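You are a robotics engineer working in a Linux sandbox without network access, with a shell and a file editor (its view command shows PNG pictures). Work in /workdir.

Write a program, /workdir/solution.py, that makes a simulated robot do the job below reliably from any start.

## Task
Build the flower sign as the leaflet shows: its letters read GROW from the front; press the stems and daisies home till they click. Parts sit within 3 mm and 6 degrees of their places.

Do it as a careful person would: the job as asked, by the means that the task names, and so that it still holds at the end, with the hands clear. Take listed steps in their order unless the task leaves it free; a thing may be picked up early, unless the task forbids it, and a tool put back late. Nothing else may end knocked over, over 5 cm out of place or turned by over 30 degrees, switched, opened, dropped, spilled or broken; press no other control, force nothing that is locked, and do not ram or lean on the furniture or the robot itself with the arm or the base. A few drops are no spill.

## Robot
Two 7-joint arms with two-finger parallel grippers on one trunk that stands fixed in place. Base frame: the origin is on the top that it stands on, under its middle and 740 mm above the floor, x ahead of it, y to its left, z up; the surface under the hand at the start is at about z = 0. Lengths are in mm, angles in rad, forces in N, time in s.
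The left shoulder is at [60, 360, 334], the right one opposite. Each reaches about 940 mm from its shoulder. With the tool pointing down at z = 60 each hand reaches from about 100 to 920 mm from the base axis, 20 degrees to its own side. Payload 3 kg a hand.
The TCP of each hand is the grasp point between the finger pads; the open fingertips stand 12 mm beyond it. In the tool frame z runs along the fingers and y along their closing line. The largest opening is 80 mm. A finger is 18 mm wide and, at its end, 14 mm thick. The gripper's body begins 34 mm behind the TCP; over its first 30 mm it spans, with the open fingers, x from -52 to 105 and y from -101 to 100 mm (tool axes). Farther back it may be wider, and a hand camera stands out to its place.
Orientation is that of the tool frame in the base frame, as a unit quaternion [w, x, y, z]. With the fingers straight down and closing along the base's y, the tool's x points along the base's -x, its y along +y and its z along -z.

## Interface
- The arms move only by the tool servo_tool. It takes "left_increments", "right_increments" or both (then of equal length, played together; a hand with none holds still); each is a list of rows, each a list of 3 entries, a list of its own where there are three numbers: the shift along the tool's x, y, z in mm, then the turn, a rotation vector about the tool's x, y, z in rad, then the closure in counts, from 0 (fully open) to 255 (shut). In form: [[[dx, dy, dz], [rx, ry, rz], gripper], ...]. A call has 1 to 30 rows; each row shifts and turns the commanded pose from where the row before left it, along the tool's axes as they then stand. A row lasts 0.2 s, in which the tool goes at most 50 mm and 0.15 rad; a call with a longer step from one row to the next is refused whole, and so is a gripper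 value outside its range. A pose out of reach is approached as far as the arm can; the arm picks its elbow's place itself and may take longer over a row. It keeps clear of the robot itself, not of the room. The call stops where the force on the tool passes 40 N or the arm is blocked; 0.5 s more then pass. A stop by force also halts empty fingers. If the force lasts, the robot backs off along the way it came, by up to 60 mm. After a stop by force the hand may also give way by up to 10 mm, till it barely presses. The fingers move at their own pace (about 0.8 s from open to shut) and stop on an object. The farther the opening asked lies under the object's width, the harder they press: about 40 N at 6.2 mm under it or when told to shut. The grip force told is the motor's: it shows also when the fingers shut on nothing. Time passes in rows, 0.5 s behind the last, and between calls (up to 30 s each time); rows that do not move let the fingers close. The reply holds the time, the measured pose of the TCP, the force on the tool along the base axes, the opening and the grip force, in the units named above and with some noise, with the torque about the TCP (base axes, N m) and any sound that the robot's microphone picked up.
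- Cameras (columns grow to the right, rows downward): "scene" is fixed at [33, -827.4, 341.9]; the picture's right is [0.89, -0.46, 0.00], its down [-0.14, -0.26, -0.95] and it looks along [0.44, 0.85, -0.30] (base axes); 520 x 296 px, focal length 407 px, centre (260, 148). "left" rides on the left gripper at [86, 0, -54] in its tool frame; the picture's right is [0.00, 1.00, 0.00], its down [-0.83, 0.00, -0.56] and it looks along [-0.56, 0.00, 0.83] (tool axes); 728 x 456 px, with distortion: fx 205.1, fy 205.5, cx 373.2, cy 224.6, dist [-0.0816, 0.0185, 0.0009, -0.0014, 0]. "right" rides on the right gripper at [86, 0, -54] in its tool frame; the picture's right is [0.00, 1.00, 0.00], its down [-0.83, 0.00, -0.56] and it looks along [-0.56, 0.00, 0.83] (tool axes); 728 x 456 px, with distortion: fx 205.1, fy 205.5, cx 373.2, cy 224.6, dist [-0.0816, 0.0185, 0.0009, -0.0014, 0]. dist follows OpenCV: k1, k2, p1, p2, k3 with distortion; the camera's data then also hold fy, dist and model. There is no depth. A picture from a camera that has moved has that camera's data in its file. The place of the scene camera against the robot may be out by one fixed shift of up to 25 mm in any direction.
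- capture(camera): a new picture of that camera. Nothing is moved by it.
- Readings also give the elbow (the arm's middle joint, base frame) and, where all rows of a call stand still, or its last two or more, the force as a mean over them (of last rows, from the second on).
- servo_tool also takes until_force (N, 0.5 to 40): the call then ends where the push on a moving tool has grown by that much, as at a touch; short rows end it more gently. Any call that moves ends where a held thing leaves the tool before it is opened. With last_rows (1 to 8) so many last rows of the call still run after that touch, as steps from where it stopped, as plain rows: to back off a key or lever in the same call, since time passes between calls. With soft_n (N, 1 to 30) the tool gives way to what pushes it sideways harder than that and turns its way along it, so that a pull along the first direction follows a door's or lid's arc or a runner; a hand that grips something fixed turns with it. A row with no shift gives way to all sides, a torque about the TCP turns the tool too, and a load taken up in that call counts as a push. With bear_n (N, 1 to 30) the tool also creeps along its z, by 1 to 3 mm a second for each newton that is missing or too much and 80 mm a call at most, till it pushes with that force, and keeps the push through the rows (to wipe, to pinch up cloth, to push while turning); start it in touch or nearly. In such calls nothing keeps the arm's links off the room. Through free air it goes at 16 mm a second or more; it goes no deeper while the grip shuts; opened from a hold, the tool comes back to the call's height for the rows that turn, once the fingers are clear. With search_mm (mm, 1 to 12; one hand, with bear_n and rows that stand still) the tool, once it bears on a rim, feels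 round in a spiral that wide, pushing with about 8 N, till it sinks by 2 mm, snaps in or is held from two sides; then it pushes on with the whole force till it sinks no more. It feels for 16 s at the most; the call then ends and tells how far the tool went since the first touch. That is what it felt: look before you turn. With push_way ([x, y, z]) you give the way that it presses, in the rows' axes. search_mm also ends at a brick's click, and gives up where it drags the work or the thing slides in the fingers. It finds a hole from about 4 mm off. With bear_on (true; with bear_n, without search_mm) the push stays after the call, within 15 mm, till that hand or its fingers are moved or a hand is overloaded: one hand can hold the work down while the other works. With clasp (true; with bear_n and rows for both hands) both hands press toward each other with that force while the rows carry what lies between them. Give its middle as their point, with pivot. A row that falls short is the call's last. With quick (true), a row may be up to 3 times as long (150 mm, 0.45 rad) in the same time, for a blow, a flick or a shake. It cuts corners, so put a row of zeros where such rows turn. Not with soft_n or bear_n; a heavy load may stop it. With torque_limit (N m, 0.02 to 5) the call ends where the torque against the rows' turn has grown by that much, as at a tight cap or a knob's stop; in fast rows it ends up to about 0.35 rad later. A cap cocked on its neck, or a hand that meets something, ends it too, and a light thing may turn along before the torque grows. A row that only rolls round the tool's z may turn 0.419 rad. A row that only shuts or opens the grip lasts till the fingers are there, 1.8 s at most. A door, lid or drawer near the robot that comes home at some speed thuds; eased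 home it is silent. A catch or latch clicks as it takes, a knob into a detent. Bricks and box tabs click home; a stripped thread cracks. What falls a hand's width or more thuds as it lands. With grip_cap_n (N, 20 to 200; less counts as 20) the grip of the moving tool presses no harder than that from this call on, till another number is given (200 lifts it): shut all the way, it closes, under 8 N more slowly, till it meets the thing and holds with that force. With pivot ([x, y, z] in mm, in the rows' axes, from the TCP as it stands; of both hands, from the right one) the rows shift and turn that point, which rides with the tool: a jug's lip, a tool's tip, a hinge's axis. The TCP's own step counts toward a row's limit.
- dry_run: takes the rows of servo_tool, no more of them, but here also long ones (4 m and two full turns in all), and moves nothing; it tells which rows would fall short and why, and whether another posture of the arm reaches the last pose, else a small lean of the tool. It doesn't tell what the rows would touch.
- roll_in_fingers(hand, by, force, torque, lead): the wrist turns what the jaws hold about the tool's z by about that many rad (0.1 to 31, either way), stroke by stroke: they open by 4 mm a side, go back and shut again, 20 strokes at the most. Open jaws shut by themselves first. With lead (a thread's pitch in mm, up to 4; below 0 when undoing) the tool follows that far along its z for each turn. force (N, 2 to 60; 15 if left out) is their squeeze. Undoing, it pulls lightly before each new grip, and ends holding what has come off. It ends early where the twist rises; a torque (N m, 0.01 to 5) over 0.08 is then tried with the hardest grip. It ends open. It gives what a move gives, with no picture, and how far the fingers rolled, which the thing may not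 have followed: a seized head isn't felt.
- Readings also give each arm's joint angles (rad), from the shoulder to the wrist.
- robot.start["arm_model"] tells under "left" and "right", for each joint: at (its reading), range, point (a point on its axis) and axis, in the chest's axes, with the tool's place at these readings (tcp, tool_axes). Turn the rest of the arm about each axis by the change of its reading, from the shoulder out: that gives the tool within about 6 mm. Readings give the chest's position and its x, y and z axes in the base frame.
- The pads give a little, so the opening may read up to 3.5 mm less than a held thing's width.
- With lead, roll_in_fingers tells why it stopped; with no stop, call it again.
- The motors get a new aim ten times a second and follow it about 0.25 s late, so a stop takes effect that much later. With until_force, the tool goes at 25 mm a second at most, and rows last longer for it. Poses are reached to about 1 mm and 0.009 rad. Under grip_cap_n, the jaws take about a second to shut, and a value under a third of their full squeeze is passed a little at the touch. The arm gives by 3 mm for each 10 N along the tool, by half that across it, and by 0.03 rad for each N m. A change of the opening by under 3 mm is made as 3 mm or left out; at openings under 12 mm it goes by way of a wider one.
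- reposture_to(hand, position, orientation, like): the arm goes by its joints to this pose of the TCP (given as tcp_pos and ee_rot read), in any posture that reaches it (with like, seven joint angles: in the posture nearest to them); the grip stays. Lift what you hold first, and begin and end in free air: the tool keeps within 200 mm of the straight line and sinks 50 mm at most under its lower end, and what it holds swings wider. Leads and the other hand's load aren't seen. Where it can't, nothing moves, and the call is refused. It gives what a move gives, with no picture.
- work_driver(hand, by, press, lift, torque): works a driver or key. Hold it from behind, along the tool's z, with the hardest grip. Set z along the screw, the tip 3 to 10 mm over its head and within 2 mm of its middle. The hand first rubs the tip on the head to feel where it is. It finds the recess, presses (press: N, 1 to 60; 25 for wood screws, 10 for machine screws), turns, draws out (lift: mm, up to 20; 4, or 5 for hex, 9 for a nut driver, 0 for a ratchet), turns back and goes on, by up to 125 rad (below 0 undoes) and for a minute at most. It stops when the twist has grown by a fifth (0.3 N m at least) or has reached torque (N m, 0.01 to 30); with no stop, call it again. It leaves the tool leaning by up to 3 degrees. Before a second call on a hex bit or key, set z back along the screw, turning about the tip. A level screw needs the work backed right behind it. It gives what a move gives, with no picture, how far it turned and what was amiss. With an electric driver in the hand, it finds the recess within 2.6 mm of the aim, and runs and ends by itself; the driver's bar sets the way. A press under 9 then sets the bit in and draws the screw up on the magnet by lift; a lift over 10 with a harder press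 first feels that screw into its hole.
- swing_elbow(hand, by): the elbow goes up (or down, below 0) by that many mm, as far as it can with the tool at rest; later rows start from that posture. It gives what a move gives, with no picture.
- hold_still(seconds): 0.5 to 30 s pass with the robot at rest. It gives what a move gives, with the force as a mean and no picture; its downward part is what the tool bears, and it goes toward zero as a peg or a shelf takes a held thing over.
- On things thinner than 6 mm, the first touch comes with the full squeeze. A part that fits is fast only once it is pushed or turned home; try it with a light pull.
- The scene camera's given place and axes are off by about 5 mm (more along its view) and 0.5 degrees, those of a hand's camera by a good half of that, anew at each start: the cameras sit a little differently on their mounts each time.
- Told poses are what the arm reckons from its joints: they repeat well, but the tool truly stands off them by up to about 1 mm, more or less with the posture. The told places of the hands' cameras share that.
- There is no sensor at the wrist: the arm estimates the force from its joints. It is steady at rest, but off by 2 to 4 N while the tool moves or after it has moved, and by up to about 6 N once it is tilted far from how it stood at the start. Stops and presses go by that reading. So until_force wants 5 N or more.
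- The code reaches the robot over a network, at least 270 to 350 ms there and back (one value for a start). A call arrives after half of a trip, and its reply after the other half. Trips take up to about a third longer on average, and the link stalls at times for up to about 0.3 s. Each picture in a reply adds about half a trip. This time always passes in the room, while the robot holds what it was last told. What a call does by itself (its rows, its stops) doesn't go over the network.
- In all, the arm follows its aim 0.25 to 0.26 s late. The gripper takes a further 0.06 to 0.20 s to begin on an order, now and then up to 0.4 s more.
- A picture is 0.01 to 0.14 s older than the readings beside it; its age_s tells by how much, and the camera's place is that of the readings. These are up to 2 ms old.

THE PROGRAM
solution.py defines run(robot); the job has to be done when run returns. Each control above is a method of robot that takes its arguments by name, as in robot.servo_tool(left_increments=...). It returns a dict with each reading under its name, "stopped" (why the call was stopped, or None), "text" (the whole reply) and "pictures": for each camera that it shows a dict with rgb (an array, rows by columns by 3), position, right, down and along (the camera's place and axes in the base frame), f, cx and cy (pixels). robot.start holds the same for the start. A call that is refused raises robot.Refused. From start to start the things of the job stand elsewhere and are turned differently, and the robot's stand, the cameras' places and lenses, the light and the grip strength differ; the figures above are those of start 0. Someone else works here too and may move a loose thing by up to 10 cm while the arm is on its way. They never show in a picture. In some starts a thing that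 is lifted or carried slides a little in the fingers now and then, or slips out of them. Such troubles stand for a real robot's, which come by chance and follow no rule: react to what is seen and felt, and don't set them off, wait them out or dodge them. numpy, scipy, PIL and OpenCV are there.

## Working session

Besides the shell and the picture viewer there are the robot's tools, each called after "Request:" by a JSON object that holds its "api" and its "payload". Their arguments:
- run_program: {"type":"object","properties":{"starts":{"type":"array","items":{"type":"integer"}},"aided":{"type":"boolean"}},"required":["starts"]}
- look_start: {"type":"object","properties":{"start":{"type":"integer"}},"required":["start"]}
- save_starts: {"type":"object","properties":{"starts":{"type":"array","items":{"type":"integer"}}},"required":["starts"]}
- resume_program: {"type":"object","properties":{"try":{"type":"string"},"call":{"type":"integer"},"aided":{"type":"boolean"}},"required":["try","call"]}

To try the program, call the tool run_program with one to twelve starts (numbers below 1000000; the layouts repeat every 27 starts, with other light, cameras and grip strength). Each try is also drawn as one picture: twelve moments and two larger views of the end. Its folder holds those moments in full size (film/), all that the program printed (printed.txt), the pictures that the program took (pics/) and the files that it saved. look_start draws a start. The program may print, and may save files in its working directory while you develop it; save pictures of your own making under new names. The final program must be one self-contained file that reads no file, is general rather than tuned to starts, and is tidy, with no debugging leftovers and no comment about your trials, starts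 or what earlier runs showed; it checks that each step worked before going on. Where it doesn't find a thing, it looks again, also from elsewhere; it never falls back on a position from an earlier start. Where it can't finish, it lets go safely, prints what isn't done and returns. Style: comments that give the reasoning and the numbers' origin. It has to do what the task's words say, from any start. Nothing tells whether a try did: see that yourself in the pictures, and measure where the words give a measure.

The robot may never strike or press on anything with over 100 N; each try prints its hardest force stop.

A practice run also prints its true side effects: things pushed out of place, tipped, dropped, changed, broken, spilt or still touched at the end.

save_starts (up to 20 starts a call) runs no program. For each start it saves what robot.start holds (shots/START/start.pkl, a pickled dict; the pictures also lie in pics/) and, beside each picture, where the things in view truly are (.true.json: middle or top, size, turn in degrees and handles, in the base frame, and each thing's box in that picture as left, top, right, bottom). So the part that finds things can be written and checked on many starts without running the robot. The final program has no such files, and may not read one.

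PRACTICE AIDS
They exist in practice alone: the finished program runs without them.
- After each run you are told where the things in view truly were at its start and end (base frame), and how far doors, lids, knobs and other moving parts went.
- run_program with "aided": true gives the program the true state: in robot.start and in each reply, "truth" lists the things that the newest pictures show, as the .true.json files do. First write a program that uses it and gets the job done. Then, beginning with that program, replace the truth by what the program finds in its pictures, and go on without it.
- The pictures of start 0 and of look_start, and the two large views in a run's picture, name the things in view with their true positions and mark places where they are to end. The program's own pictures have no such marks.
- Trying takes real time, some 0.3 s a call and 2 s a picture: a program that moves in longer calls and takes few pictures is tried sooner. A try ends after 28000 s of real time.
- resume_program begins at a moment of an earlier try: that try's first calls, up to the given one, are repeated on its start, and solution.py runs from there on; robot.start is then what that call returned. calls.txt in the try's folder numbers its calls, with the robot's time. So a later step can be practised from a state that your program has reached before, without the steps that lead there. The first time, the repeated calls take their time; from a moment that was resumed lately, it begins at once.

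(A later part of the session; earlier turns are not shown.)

View /workdir/v/scene0.png

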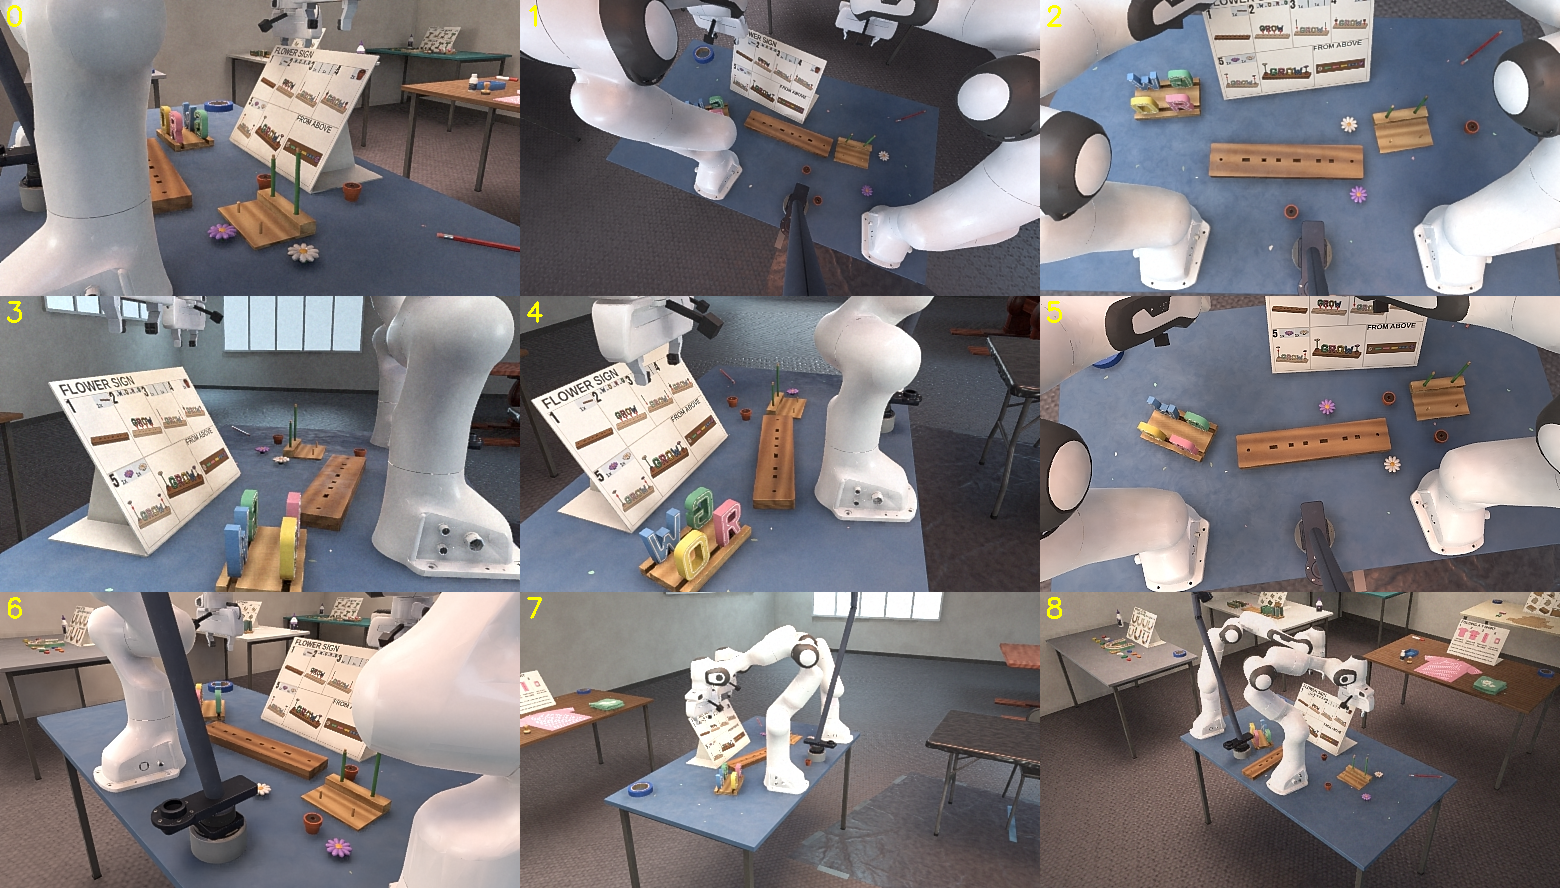

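View /workdir/v/scene1.png

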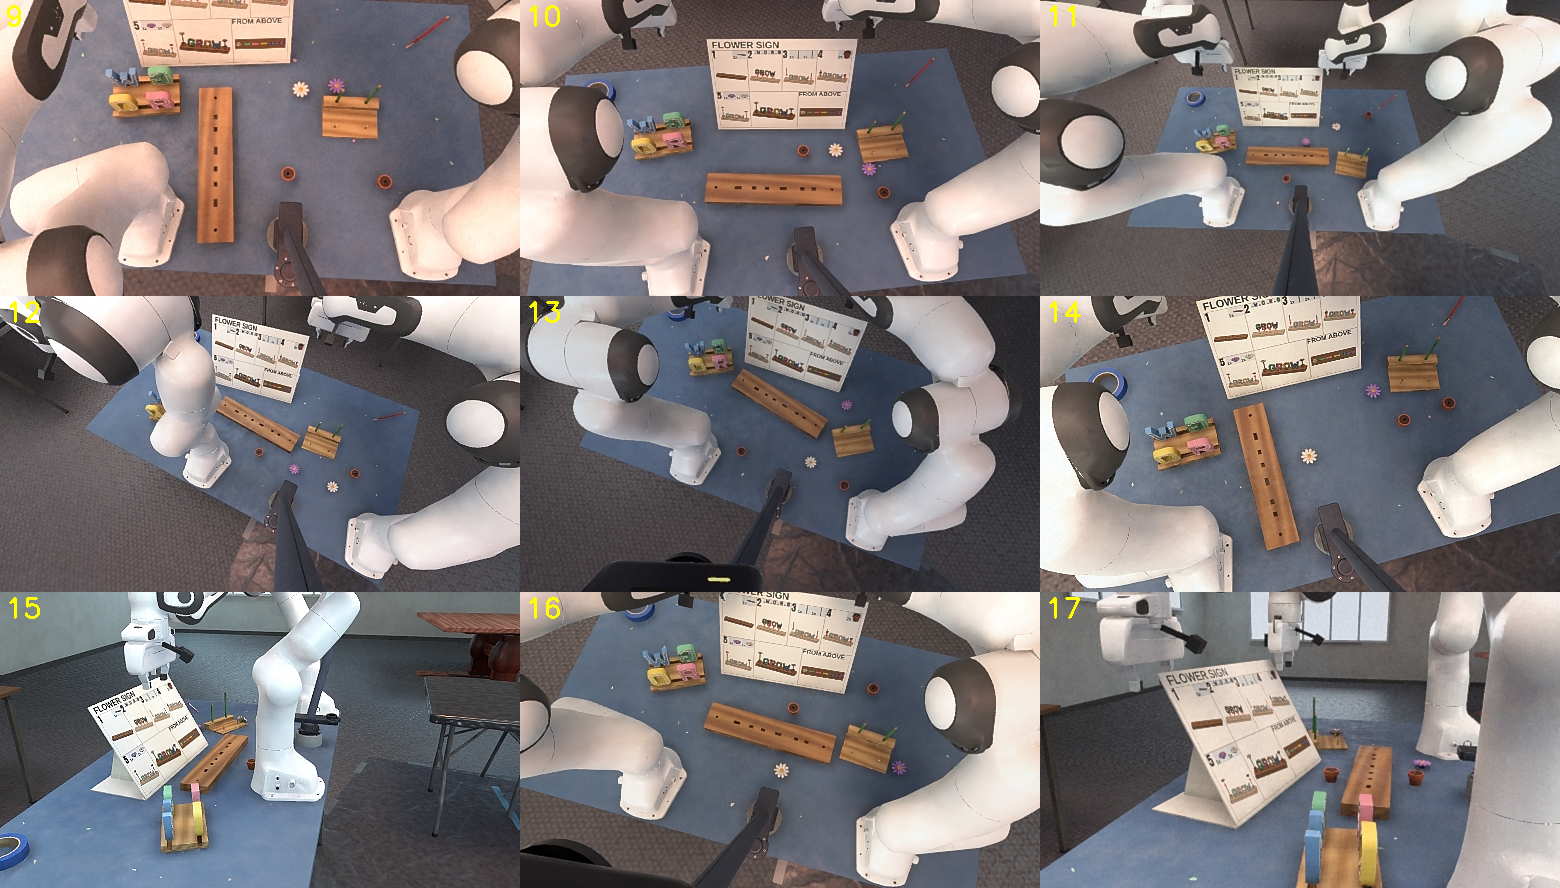

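View /workdir/v/scene2.png

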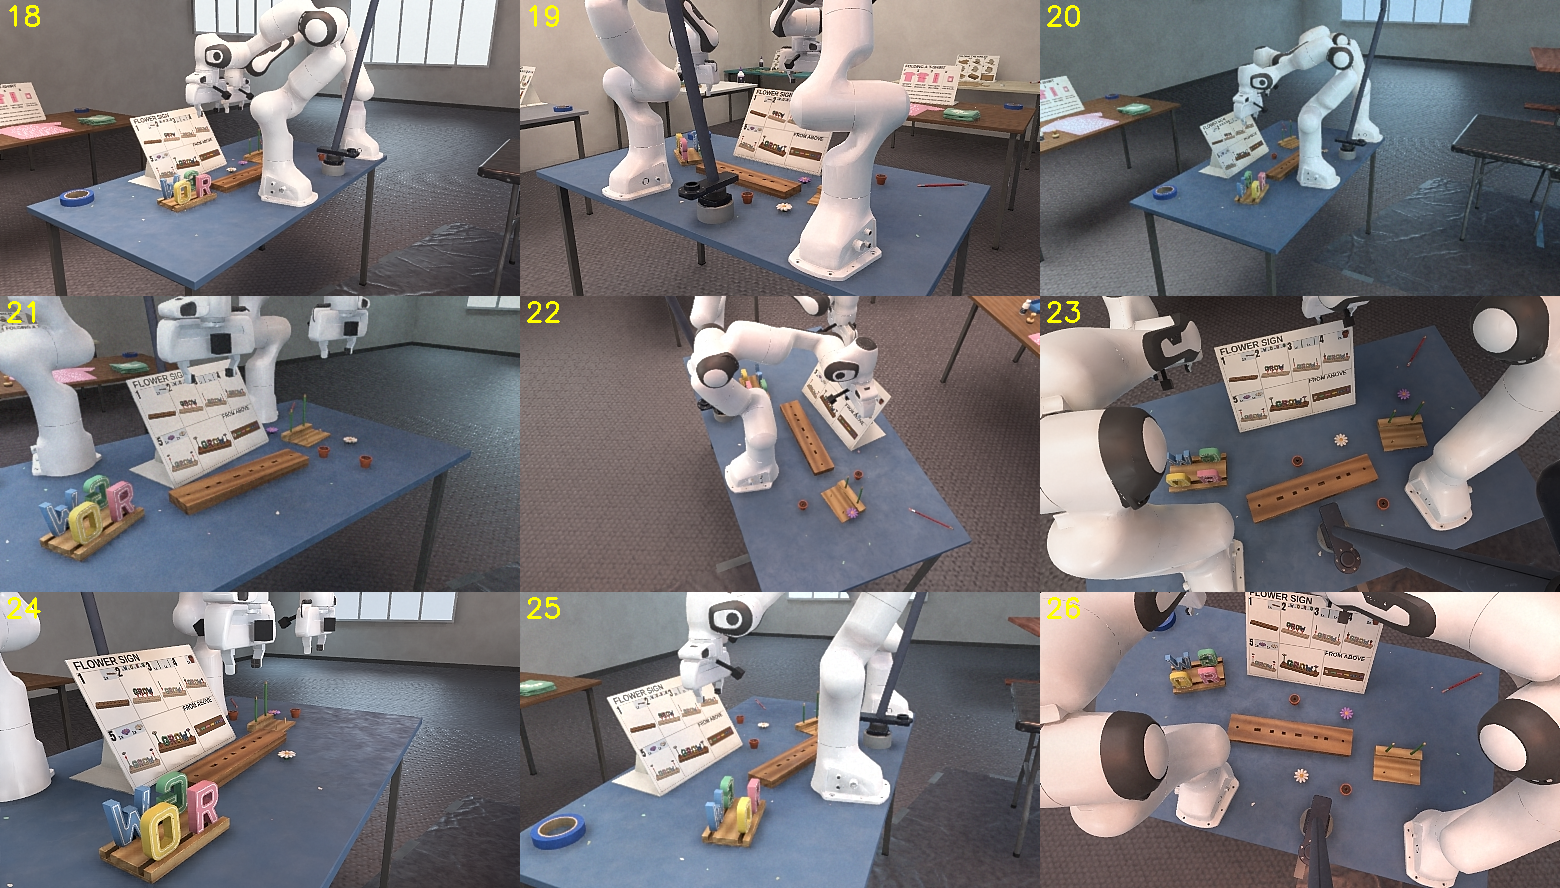

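```bash
cd /workdir; cat > lib0.py <<'E'
import numpy as np, cv2, pickle, time
from scipy.spatial.transform import Rotation as Rot
def quatR(q): return Rot.from_quat([q[1],q[2],q[3],q[0]]).as_matrix()
DOWN=np.diag([-1.,1.,-1.])
def Rz(a): return Rot.from_rotvec([0,0,a]).as_matrix()
def Ry(a): return Rot.from_rotvec([0,a,0]).as_matrix()
def tool(yaw=0,pitch=0): return Rz(yaw)@Ry(-pitch)@DOWN
class Arm:
    def __init__(s,robot,side):
        s.r=robot; s.side=side; s.g=0; s.upd(robot.start)
    def upd(s,d):
        s.last=d; s.p=np.array(d[s.side+'_tcp_pos'],float); s.R=quatR(d[s.side+'_ee_rot'])
    def rows(s,p,R,step=40,ang=0.13,p0=None,R0=None):
        p0=s.p if p0 is None else p0; R0=s.R if R0 is None else R0
        p=np.array(p,float)
        rv=Rot.from_matrix(R0.T@R).as_rotvec()
        n=int(max(1,np.ceil(np.linalg.norm(p-p0)/step),np.ceil(np.linalg.norm(rv)/ang)))
        out=[];Rc=R0
        for i in range(n):
            out.append([(Rc.T@(p-p0)/n).tolist(),(rv/n).tolist(),s.g])
            Rc=Rc@Rot.from_rotvec(rv/n).as_matrix()
        return out
    def go(s,p,R=None,step=40,**kw):
        R=s.R if R is None else R
        rows=s.rows(p,R,step)
        while rows:
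            d=s.r.servo_tool(**{s.side+'_increments':rows[:30]},**kw); rows=rows[30:]
            s.upd(d)
            if d['stopped']: break
        print(s.side,'go',np.round(p,1),'->',s.p,'err',np.round(np.degrees(Rot.from_matrix(s.R.T@R).as_rotvec()),2),d['stopped'],list(d.get('pictures',{}).keys()), d['clock'])
        return d
E
cat > solution.py <<'E'
import sys; sys.path.insert(0,'/workdir')
exec(open('/workdir/lib0.py').read())
def run(robot):
    L=Arm(robot,'left'); R=Arm(robot,'right')
    pics={}
    def cap(a,name):
        d=robot.capture(camera=a.side); pics[name]=d['pictures'][a.side]
        if len(pics)==1: print(d['text']); print(d.keys())
    d=L.go([634,151,380]); print(d['text'])
    L.go([400,300,380])
    L.go([330,280,200]); cap(L,'letters')
    R.go([473,-210,380])
    R.go([430,10,330],tool(0,0.3)); cap(R,'leaf0')
    R.go([440,10,180],tool(0,0.45)); cap(R,'leaf1')
    R.go([440,110,130],tool(0,0.45)); cap(R,'leaf2')
    R.go([440,-90,130],tool(0,0.45)); cap(R,'leaf3')
    R.go([480,-90,220],tool(0,0.45)); cap(R,'leaf4')
    R.go([480,110,220],tool(0,0.45)); cap(R,'leaf5')
    R.go([380,-100,250],tool(0,0))
    R.go([330,-265,200],tool(0,0)); cap(R,'flowers')
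    R.go([250,-50,150],tool(0,0)); cap(R,'plinth0')
    pickle.dump(pics,open('pics.pkl','wb'))
E
```

```text
(no output)
```

Request:
{"api": "run_program", "payload": {"starts": [0], "aided": true}}

```text
start 0: the program ran to its end; ended at 30 s after 22 calls; force stops 0; side effects: none; picture: runs/004_start0/film.png
truly, at the start (base frame, mm): sign plinth middle [200.0, 52.0, 14.0], turned -94.0 degrees; gee letter middle [383.0, 225.0, 53.0], turned 92.0 degrees; ar letter middle [313.0, 224.0, 53.0], turned -88.0 degrees; oh letter middle [310.0, 319.0, 53.0], turned -88.0 degrees; double-u letter middle [380.0, 318.0, 53.0], turned -88.0 degrees; little pot middle [517.0, -256.0, 14.0], turned 56.0 degrees; little pot middle [390.0, -140.0, 14.0], turned -157.0 degrees; long stem middle [360.0, -305.0, 75.0], turned -90.0 degrees; daisy head middle [317.0, -392.0, 9.0], turned 162.0 degrees; short stem middle [360.0, -225.0, 57.0], turned -90.0 degrees; daisy head middle [237.0, -282.0, 9.0], turned -95.0 degrees; leaflet middle [557.0, 9.0, 133.0], turned -91.0 degrees; flower holder middle [320.0, -265.0, 14.0], turned -90.0 degrees; letter holder middle [347.0, 273.0, 11.0], turned -88.0 degrees; pencil middle [600.0, -500.0, 4.0], turned -50.0 degrees
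truly, at the end (base frame, mm): sign plinth middle [200.0, 52.0, 14.0], turned -94.0 degrees; gee letter middle [383.0, 225.0, 53.0], turned 92.0 degrees; ar letter middle [313.0, 224.0, 53.0], turned -88.0 degrees; oh letter middle [310.0, 319.0, 53.0], turned -88.0 degrees; double-u letter middle [380.0, 318.0, 53.0], turned -88.0 degrees; little pot middle [517.0, -256.0, 14.0], turned 56.0 degrees; little pot middle [390.0, -140.0, 14.0], turned -157.0 degrees; long stem middle [360.0, -305.0, 75.0], turned -90.0 degrees; daisy head middle [317.0, -392.0, 9.0], turned 162.0 degrees; short stem middle [360.0, -225.0, 57.0], turned -90.0 degrees; daisy head middle [237.0, -282.0, 9.0], turned -95.0 degrees; letter holder middle [347.0, 273.0, 11.0], turned -88.0 degrees; flower holder middle [320.0, -265.0, 14.0], turned -90.0 degrees; leaflet middle [557.0, 9.0, 133.0], turned -91.0 degrees
left go [634 151 380] -> [634.1 151.1 379.9] err [0. 0. 0.] None [] 1.5
clock: 1.5
left_tcp_pos: [634.1, 151.1, 379.9]
left_ee_rot: [-0.001, 0.0, 1.0, 0.0]
left_contact_force: [-1.9, 0.2, 1.9]
left_moment: [0.04, -0.12, -0.08]
left_grip_width: 80.0
left_grasp_force: 0.1
left_joint angles: [0.229, 0.166, 0.129, 1.735, -0.021, 1.244, 0.363]
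left_elbow: [187.2, 320.1, 631.9]
right_tcp_pos: [473.2, -210.3, 327.9]
right_ee_rot: [0.0, 0.0, 1.0, 0.0]
right_contact_force: [-0.1, 0.0, -0.1]
right_moment: [-0.02, 0.0, 0.0]
right_grip_width: 80.0
right_grasp_force: 0.2
right_joint angles: [0.157, -0.325, 0.18, 2.424, 0.066, 1.037, 0.295]
right_elbow: [34.1, -349.1, 659.0]
left joints allow a turn about the tool's z of: [4.014, -1.745]
chest position: [-0.1, 0.1, 334.1]
chest axes: [[1.0, 0.0, 0.0], [0.0, 1.0, 0.0], [0.0, 0.0, 1.0]]
left go [400 300 380] -> [399.  300.8 379.3] err [-0.23  0.34 -0.  ] None [] 3.7
left go [330 280 200] -> [329.9 280.5 200. ] err [ 0.23 -0.34  0.  ] None [] 6.3
taken
dict_keys(['stopped', 'text', 'taken', 'truth', 'pictures'])
right go [ 473 -210  380] -> [ 472.6 -210.6  380.3] err [0.   0.11 0.  ] None [] 8.0
right go [430  10 330] -> [430.9  10.6 330.1] err [ 0.19 -0.05 -0.26] None [] 10.8
right go [440  10 180] -> [439.2  10.  179.5] err [-0.15 -0.13  0.39] None [] 13.8
right go [440 110 130] -> [440.  110.  130.7] err [-0.09  0.23  0.14] None [] 15.8
right go [440 -90 130] -> [439.7 -90.2 129.1] err [ 0.04 -0.13 -0.36] None [] 18.3
right go [480 -90 220] -> [480.1 -89.6 220. ] err [ 0.19 -0.24  0.31] None [] 20.2
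right go [480 110 220] -> [480.7 110.2 219.4] err [-0.36  0.23 -0.04] None [] 22.5
right go [ 380 -100  250] -> [ 379.8 -101.   249.8] err [0.34 0.23 0.34] None [] 25.1
right go [ 330 -265  200] -> [ 328.9 -264.7  200. ] err [ 0.11 -0.34 -0.46] None [] 27.1
right go [250 -50 150] -> [248.7 -49.3 149.2] err [-0.46  0.23  0.11] None [] 29.6
```

```bash
cd /workdir; ls -R runs/004_start0; cat runs/004_start0/calls.txt | cut -c1-200; python3 -c "
import pickle,cv2,numpy as np
P=pickle.load(open('runs/004_start0/pics.pkl','rb'))
for k,p in P.items():
    cv2.imwrite(f'v/{k}.png',cv2.resize(p['rgb'][::-1,::-1,::-1],None,fx=2,fy=2,interpolation=cv2.INTER_CUBIC))
"
```

```text
runs/004_start0:
calls.txt
film
film.png
pics
pics.pkl
printed.txt
solution.py

runs/004_start0/film:
00_0s.png
01_0s.png
02_6s.png
03_6s.png
04_14s.png
05_14s.png
06_20s.png
07_20s.png
08_27s.png
09_27s.png
10_30s.png
11_30s.png

runs/004_start0/pics:
000_left.json
000_left.png
000_right.json
000_right.png
000_scene.json
000_scene.png
005_left.json
005_left.png
008_right.json
008_right.png
011_right.json
011_right.png
013_right.json
013_right.png
015_right.json
015_right.png
018_right.json
018_right.png
020_right.json
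020_right.png
024_right.json
024_right.png
026_right.json
026_right.png
1 1.5 s servo_tool
2 3.7 s servo_tool
3 6.3 s servo_tool
4 6.6 s capture
5 8.0 s servo_tool
6 10.8 s servo_tool
7 11.2 s capture
8 13.8 s servo_tool
9 14.1 s capture
10 15.8 s servo_tool
11 16.2 s capture
12 18.3 s servo_tool
13 18.6 s capture
14 20.2 s servo_tool
15 20.5 s capture
16 22.5 s servo_tool
17 22.8 s capture
18 25.1 s servo_tool
19 27.1 s servo_tool
20 27.4 s capture
21 29.6 s servo_tool
22 29.9 s capture
```

View /workdir/v/leaf1.png

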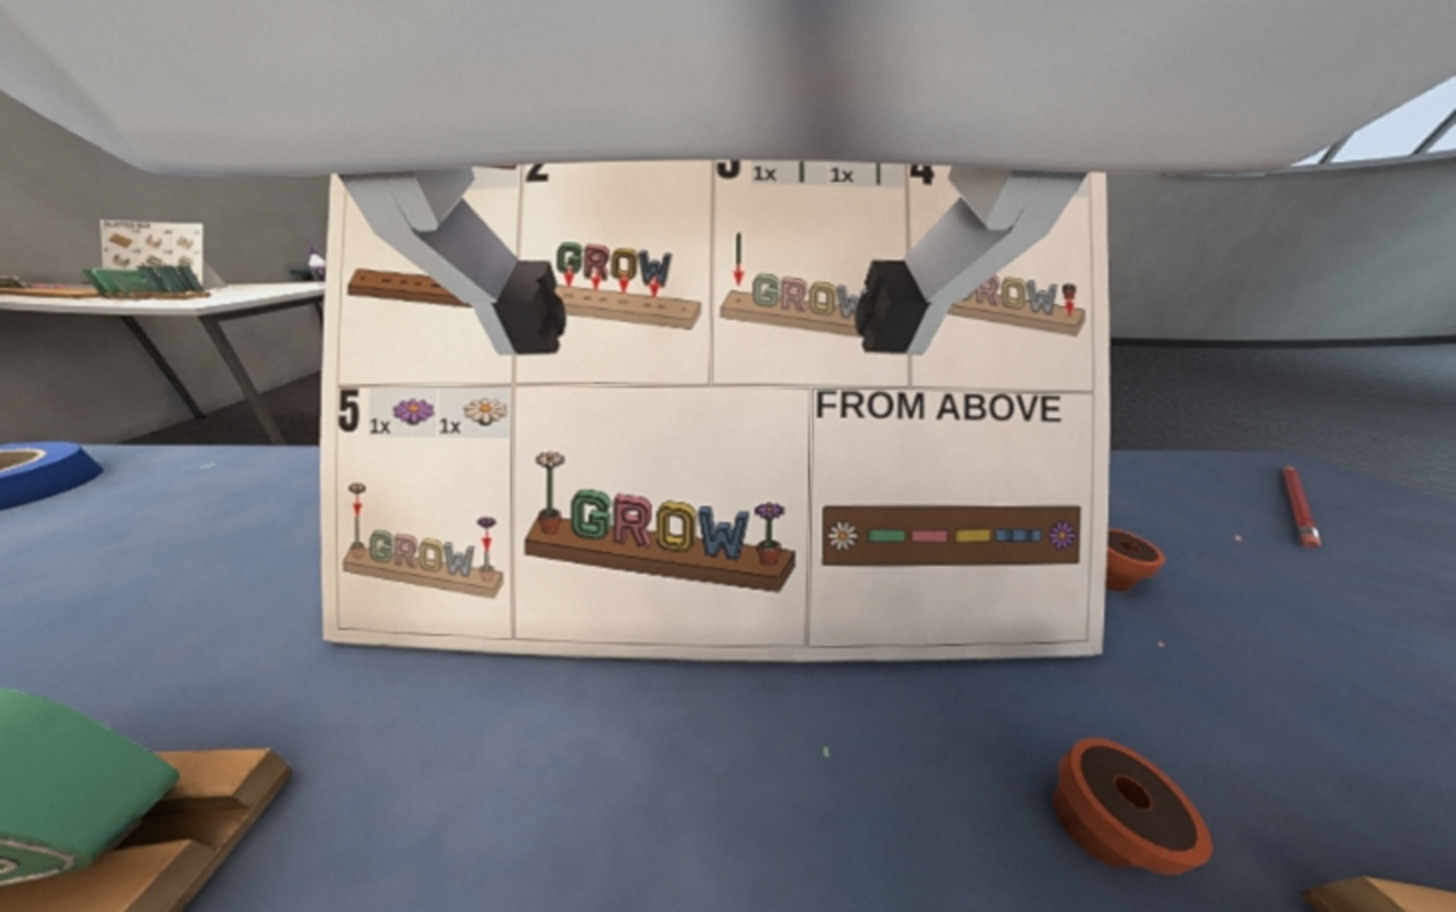

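View /workdir/runs/004_start0/film.png

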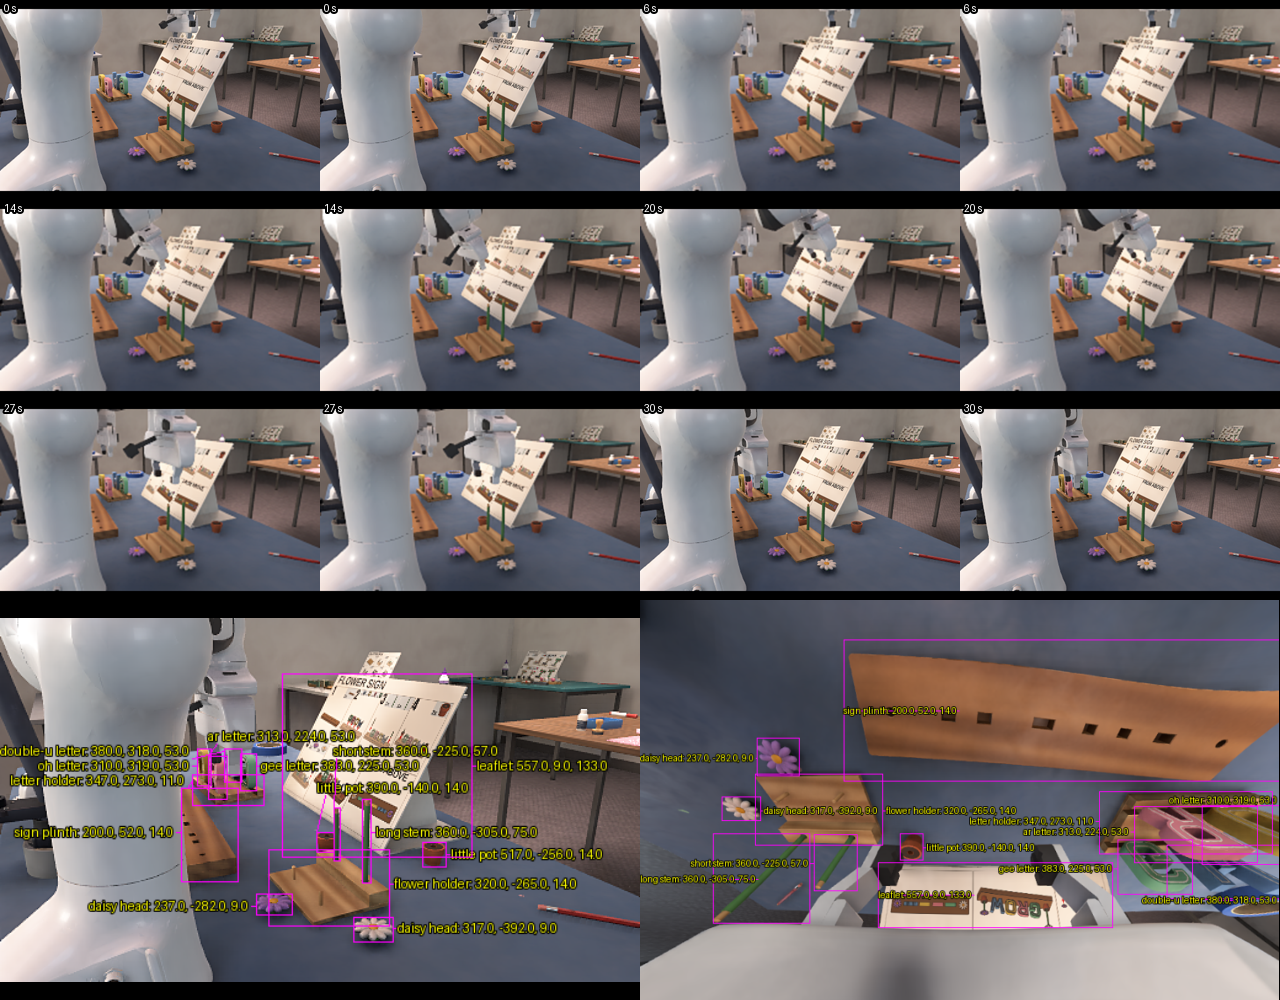

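View /workdir/v/leaf0.png

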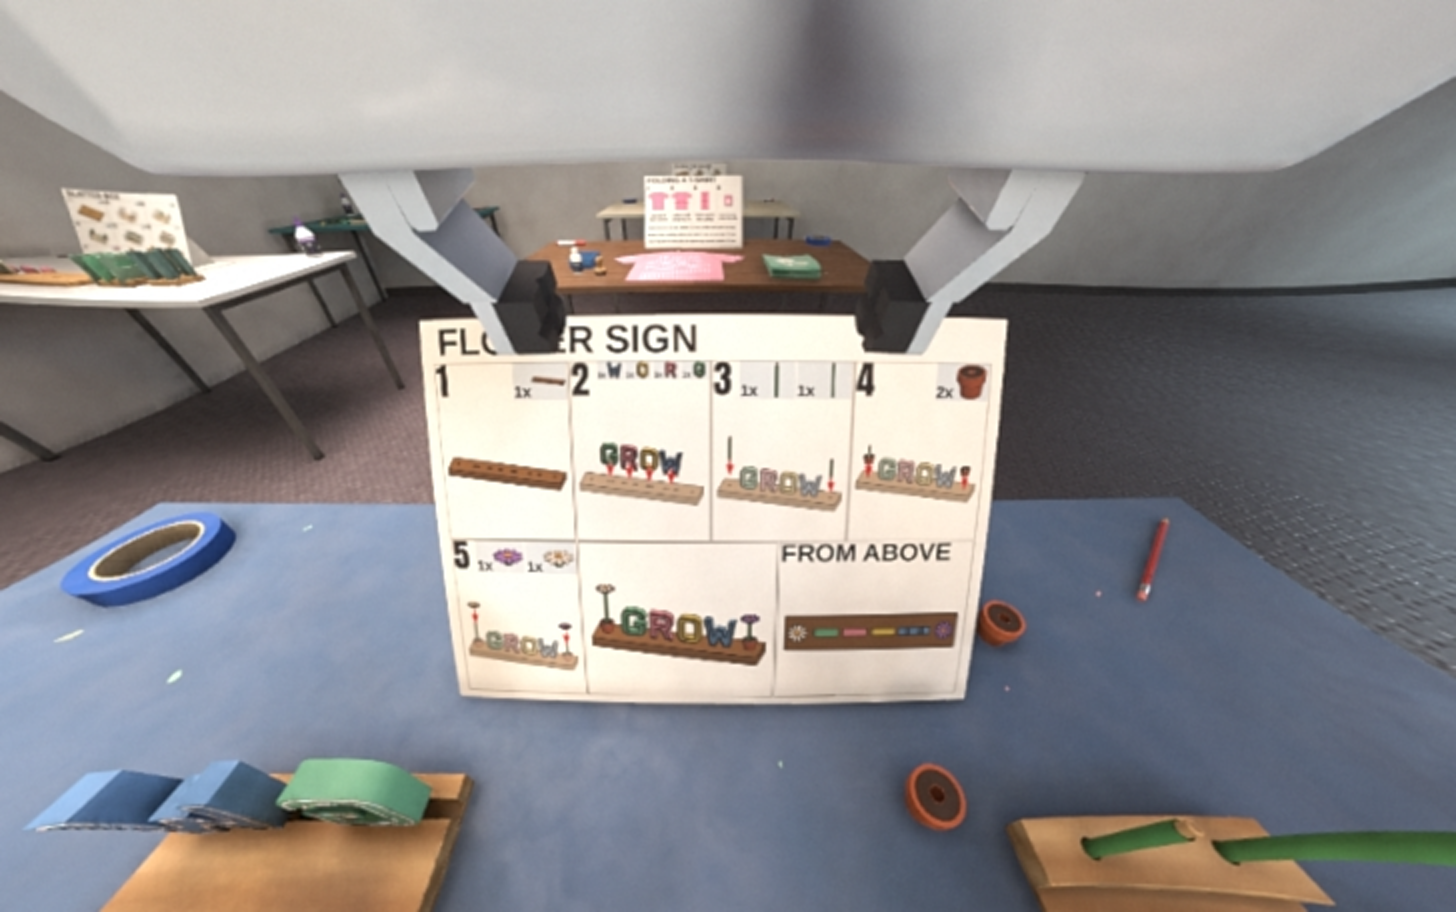

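View /workdir/v/leaf4.png

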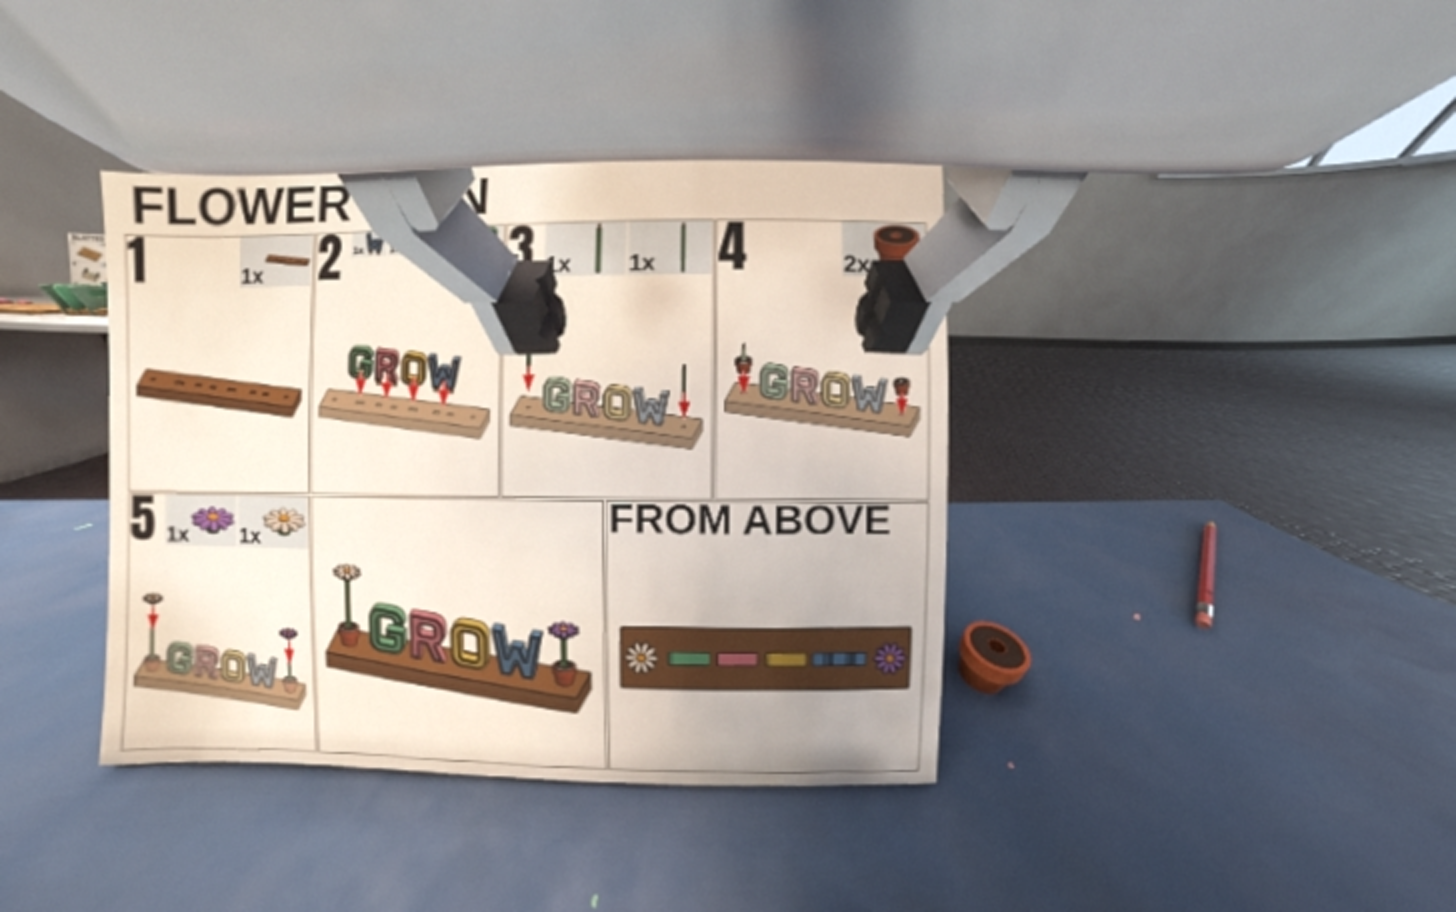

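View /workdir/v/letters.png

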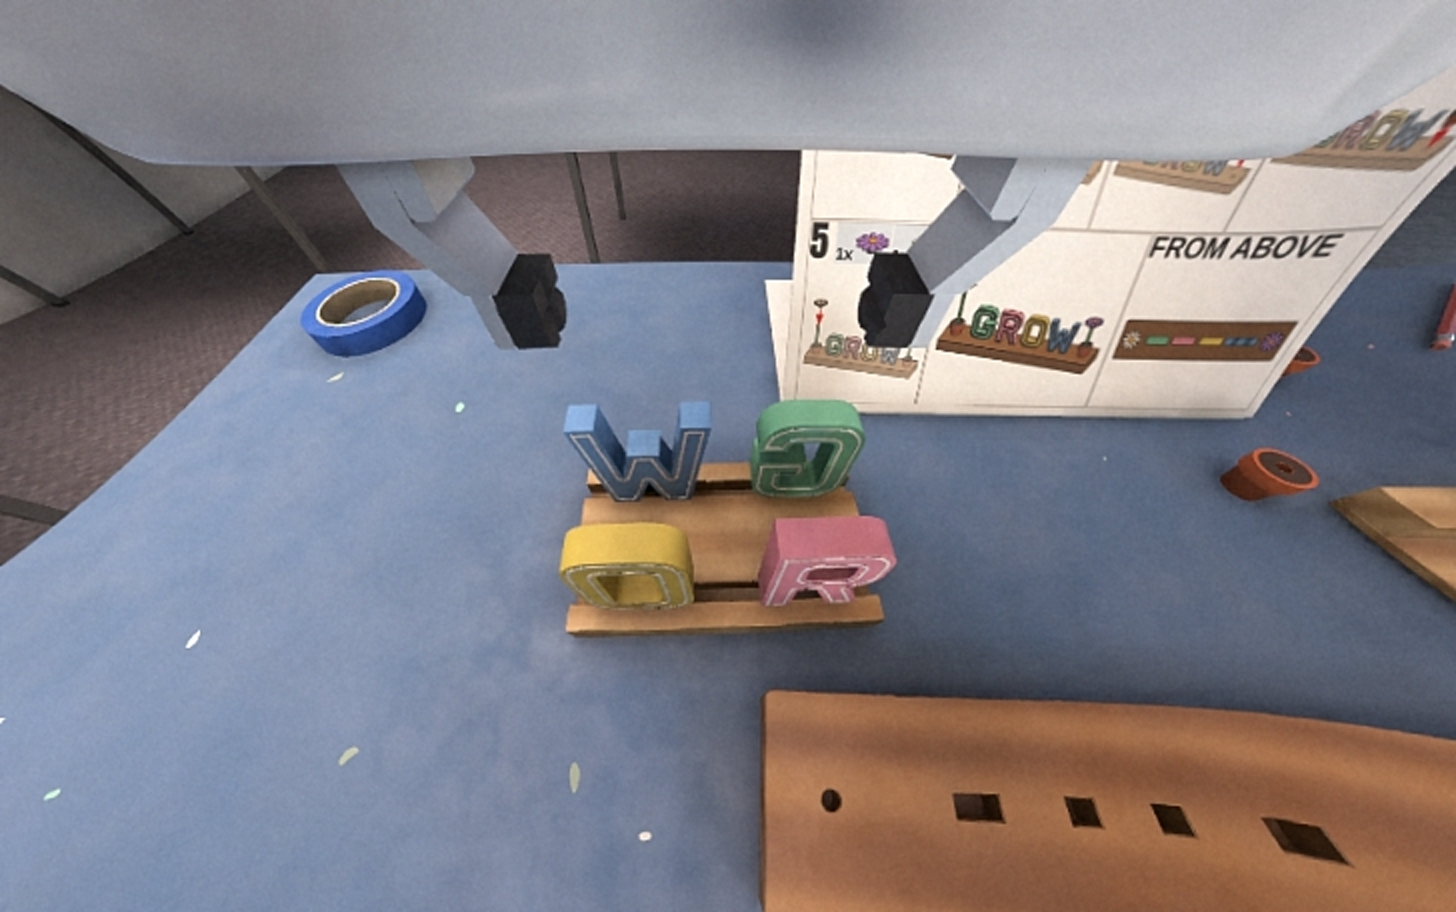

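View /workdir/v/flowers.png

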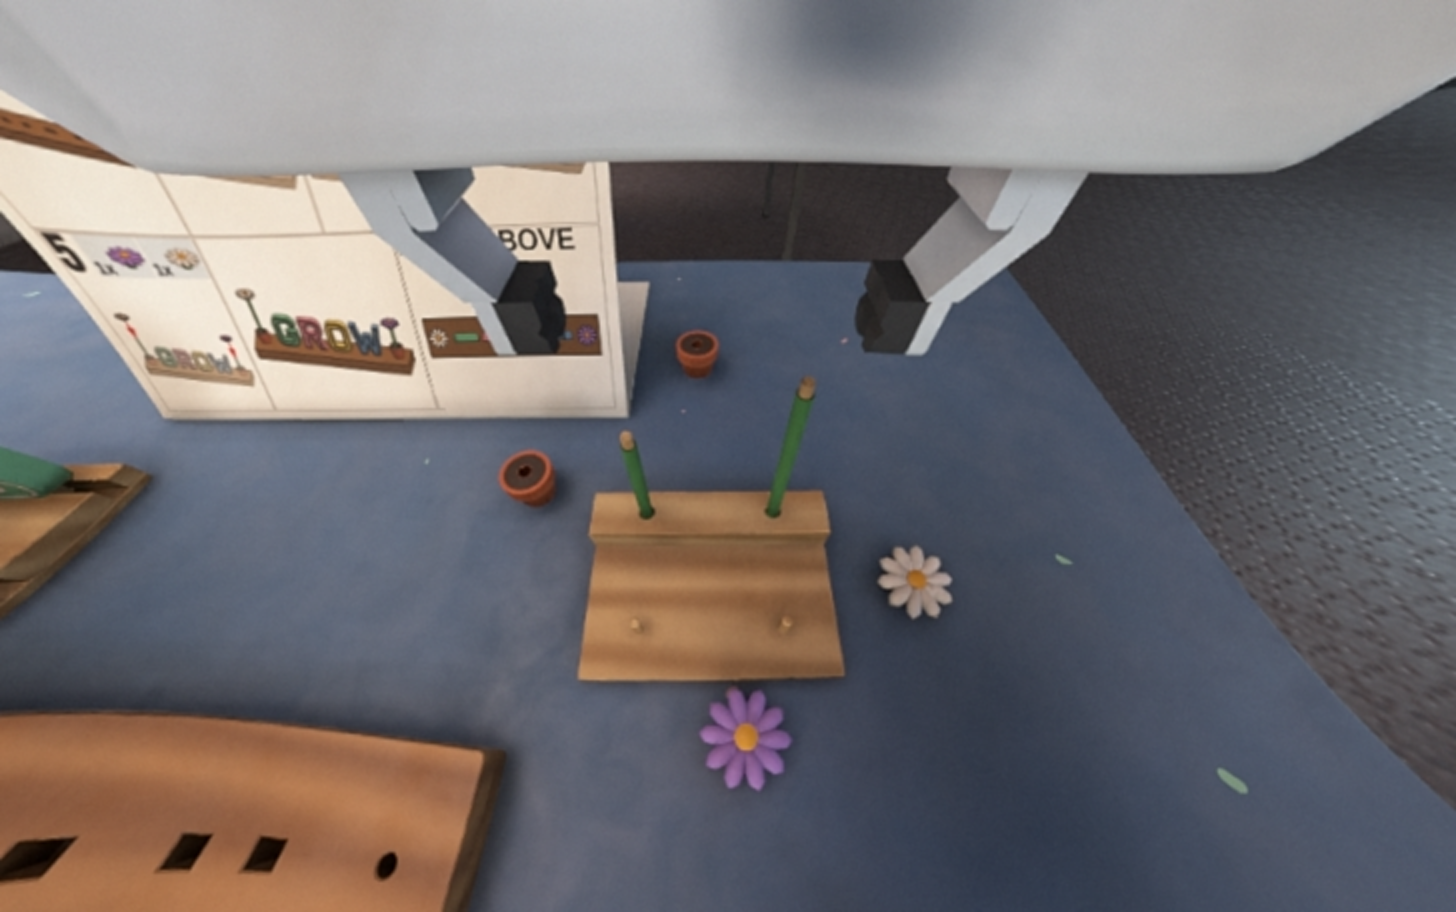

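View /workdir/v/plinth0.png

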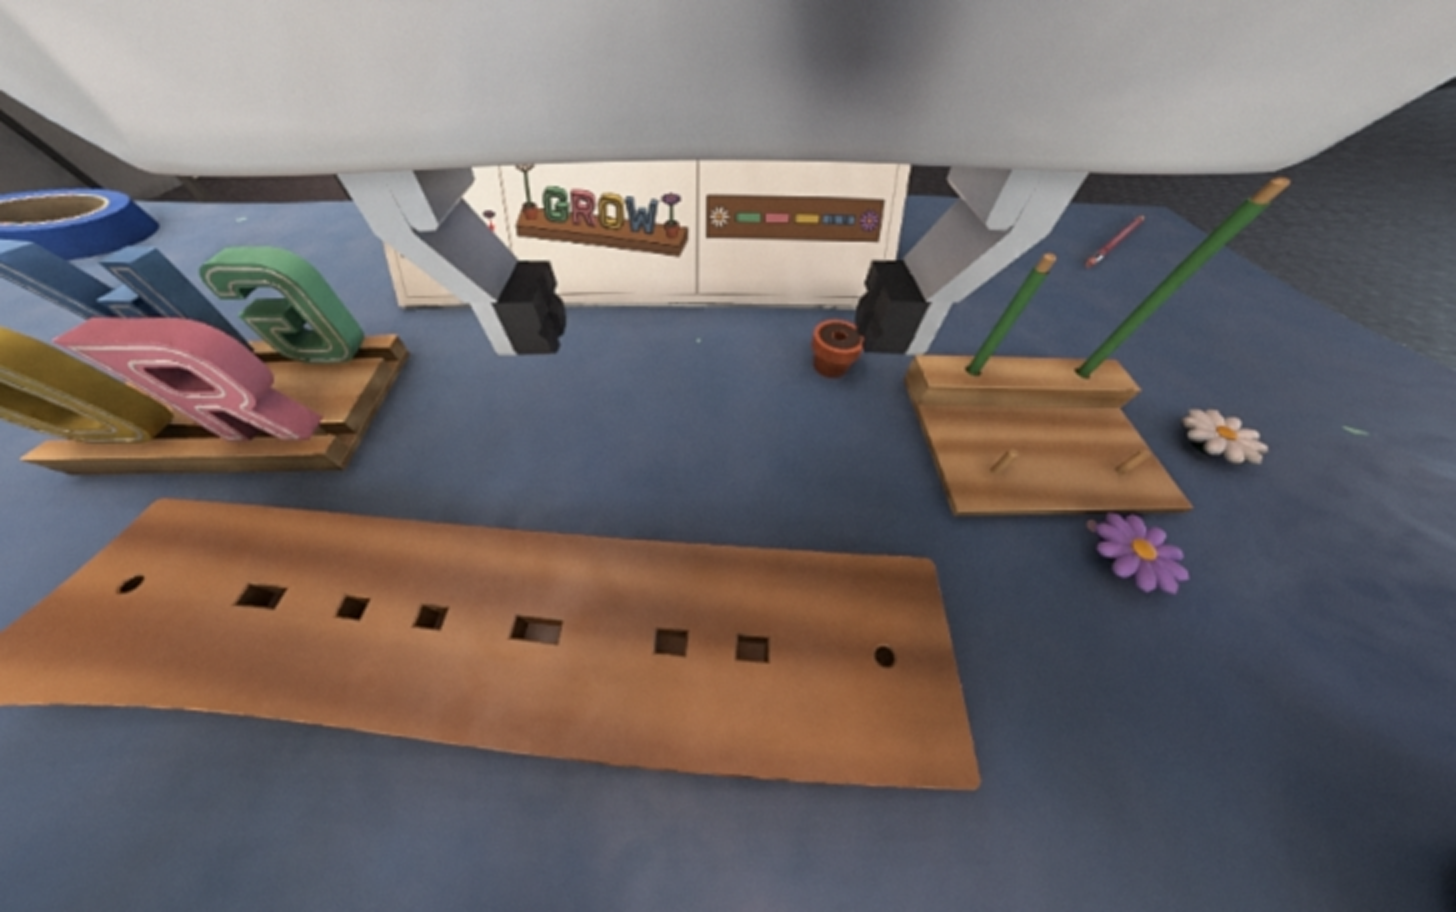

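```bash
cd /workdir; cat > solution.py <<'E'
exec(open('/workdir/lib0.py').read())
def run(robot):
    L=Arm(robot,'left'); R=Arm(robot,'right')
    pics={}
    def cap(a,name):
        d=robot.capture(camera=a.side); p=d['pictures'][a.side]; p['tcp']=a.p.copy(); p['R']=a.R.copy(); p['side']=a.side; p['w']=a.last[a.side+'_grip_width']; pics[name]=p
    L.go([634,151,380]); L.go([450,450,380])
    R.go([473,-210,380]); R.go([300,-100,300])
    k=0
    for (x,y,z,yaw,pit) in [(290,-60,120,0,0),(290,50,120,0,0),(290,150,140,0,0),(250,50,200,0,0),(220,0,100,1.57,0),(220,120,140,1.57,0),(200,0,130,-1.2,0),(290,-100,70,0,0),(290,-20,70,0,0),(290,60,70,0,0),(230,0,100,0,-0.5)]:
        R.go([x,y,z],tool(yaw,pit)); cap(R,f'R{k}'); k+=1
    R.go([300,-100,300],tool(0,0))
    for i in range(3):
        R.go([300,-100,300],tool(0,0))
    for g in [255,128,64,0]:
        R.g=g; d=R.go(R.p); d=R.go(R.p); print(d['right_grip_width'],d['right_grasp_force']); cap(R,f'Rg{g}')
    d=robot.dry_run(right_increments=R.rows([150,-200,60],tool(0,0),step=1000,ang=3)); print(d)
    d=robot.dry_run(right_increments=R.rows([8,100,20],tool(0,0),step=1000,ang=3)); print(d)
    d=robot.dry_run(right_increments=R.rows([200,500,60],tool(0,0),step=100,ang=3)); print(d)
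    R.go([400,-350,350],tool(0,0))
    L.go([300,200,300])
    k=0
    for (x,y,z,yaw,pit) in [(290,150,140,0,0),(290,50,120,0,0),(290,-60,120,0,0),(250,50,200,0,0),(220,100,140,-1.57,0),(220,0,100,-1.57,0),(200,50,140,1.0,0),(230,50,100,0,-0.5)]:
        L.go([x,y,z],tool(yaw,pit)); cap(L,f'L{k}'); k+=1
    L.go([300,100,300],tool(0,0))
    for g in [255,128,64,0]:
        L.g=g; d=L.go(L.p); d=L.go(L.p); cap(L,f'Lg{g}')
    pickle.dump(pics,open('pics.pkl','wb'))
E
```

```text
(no output)
```

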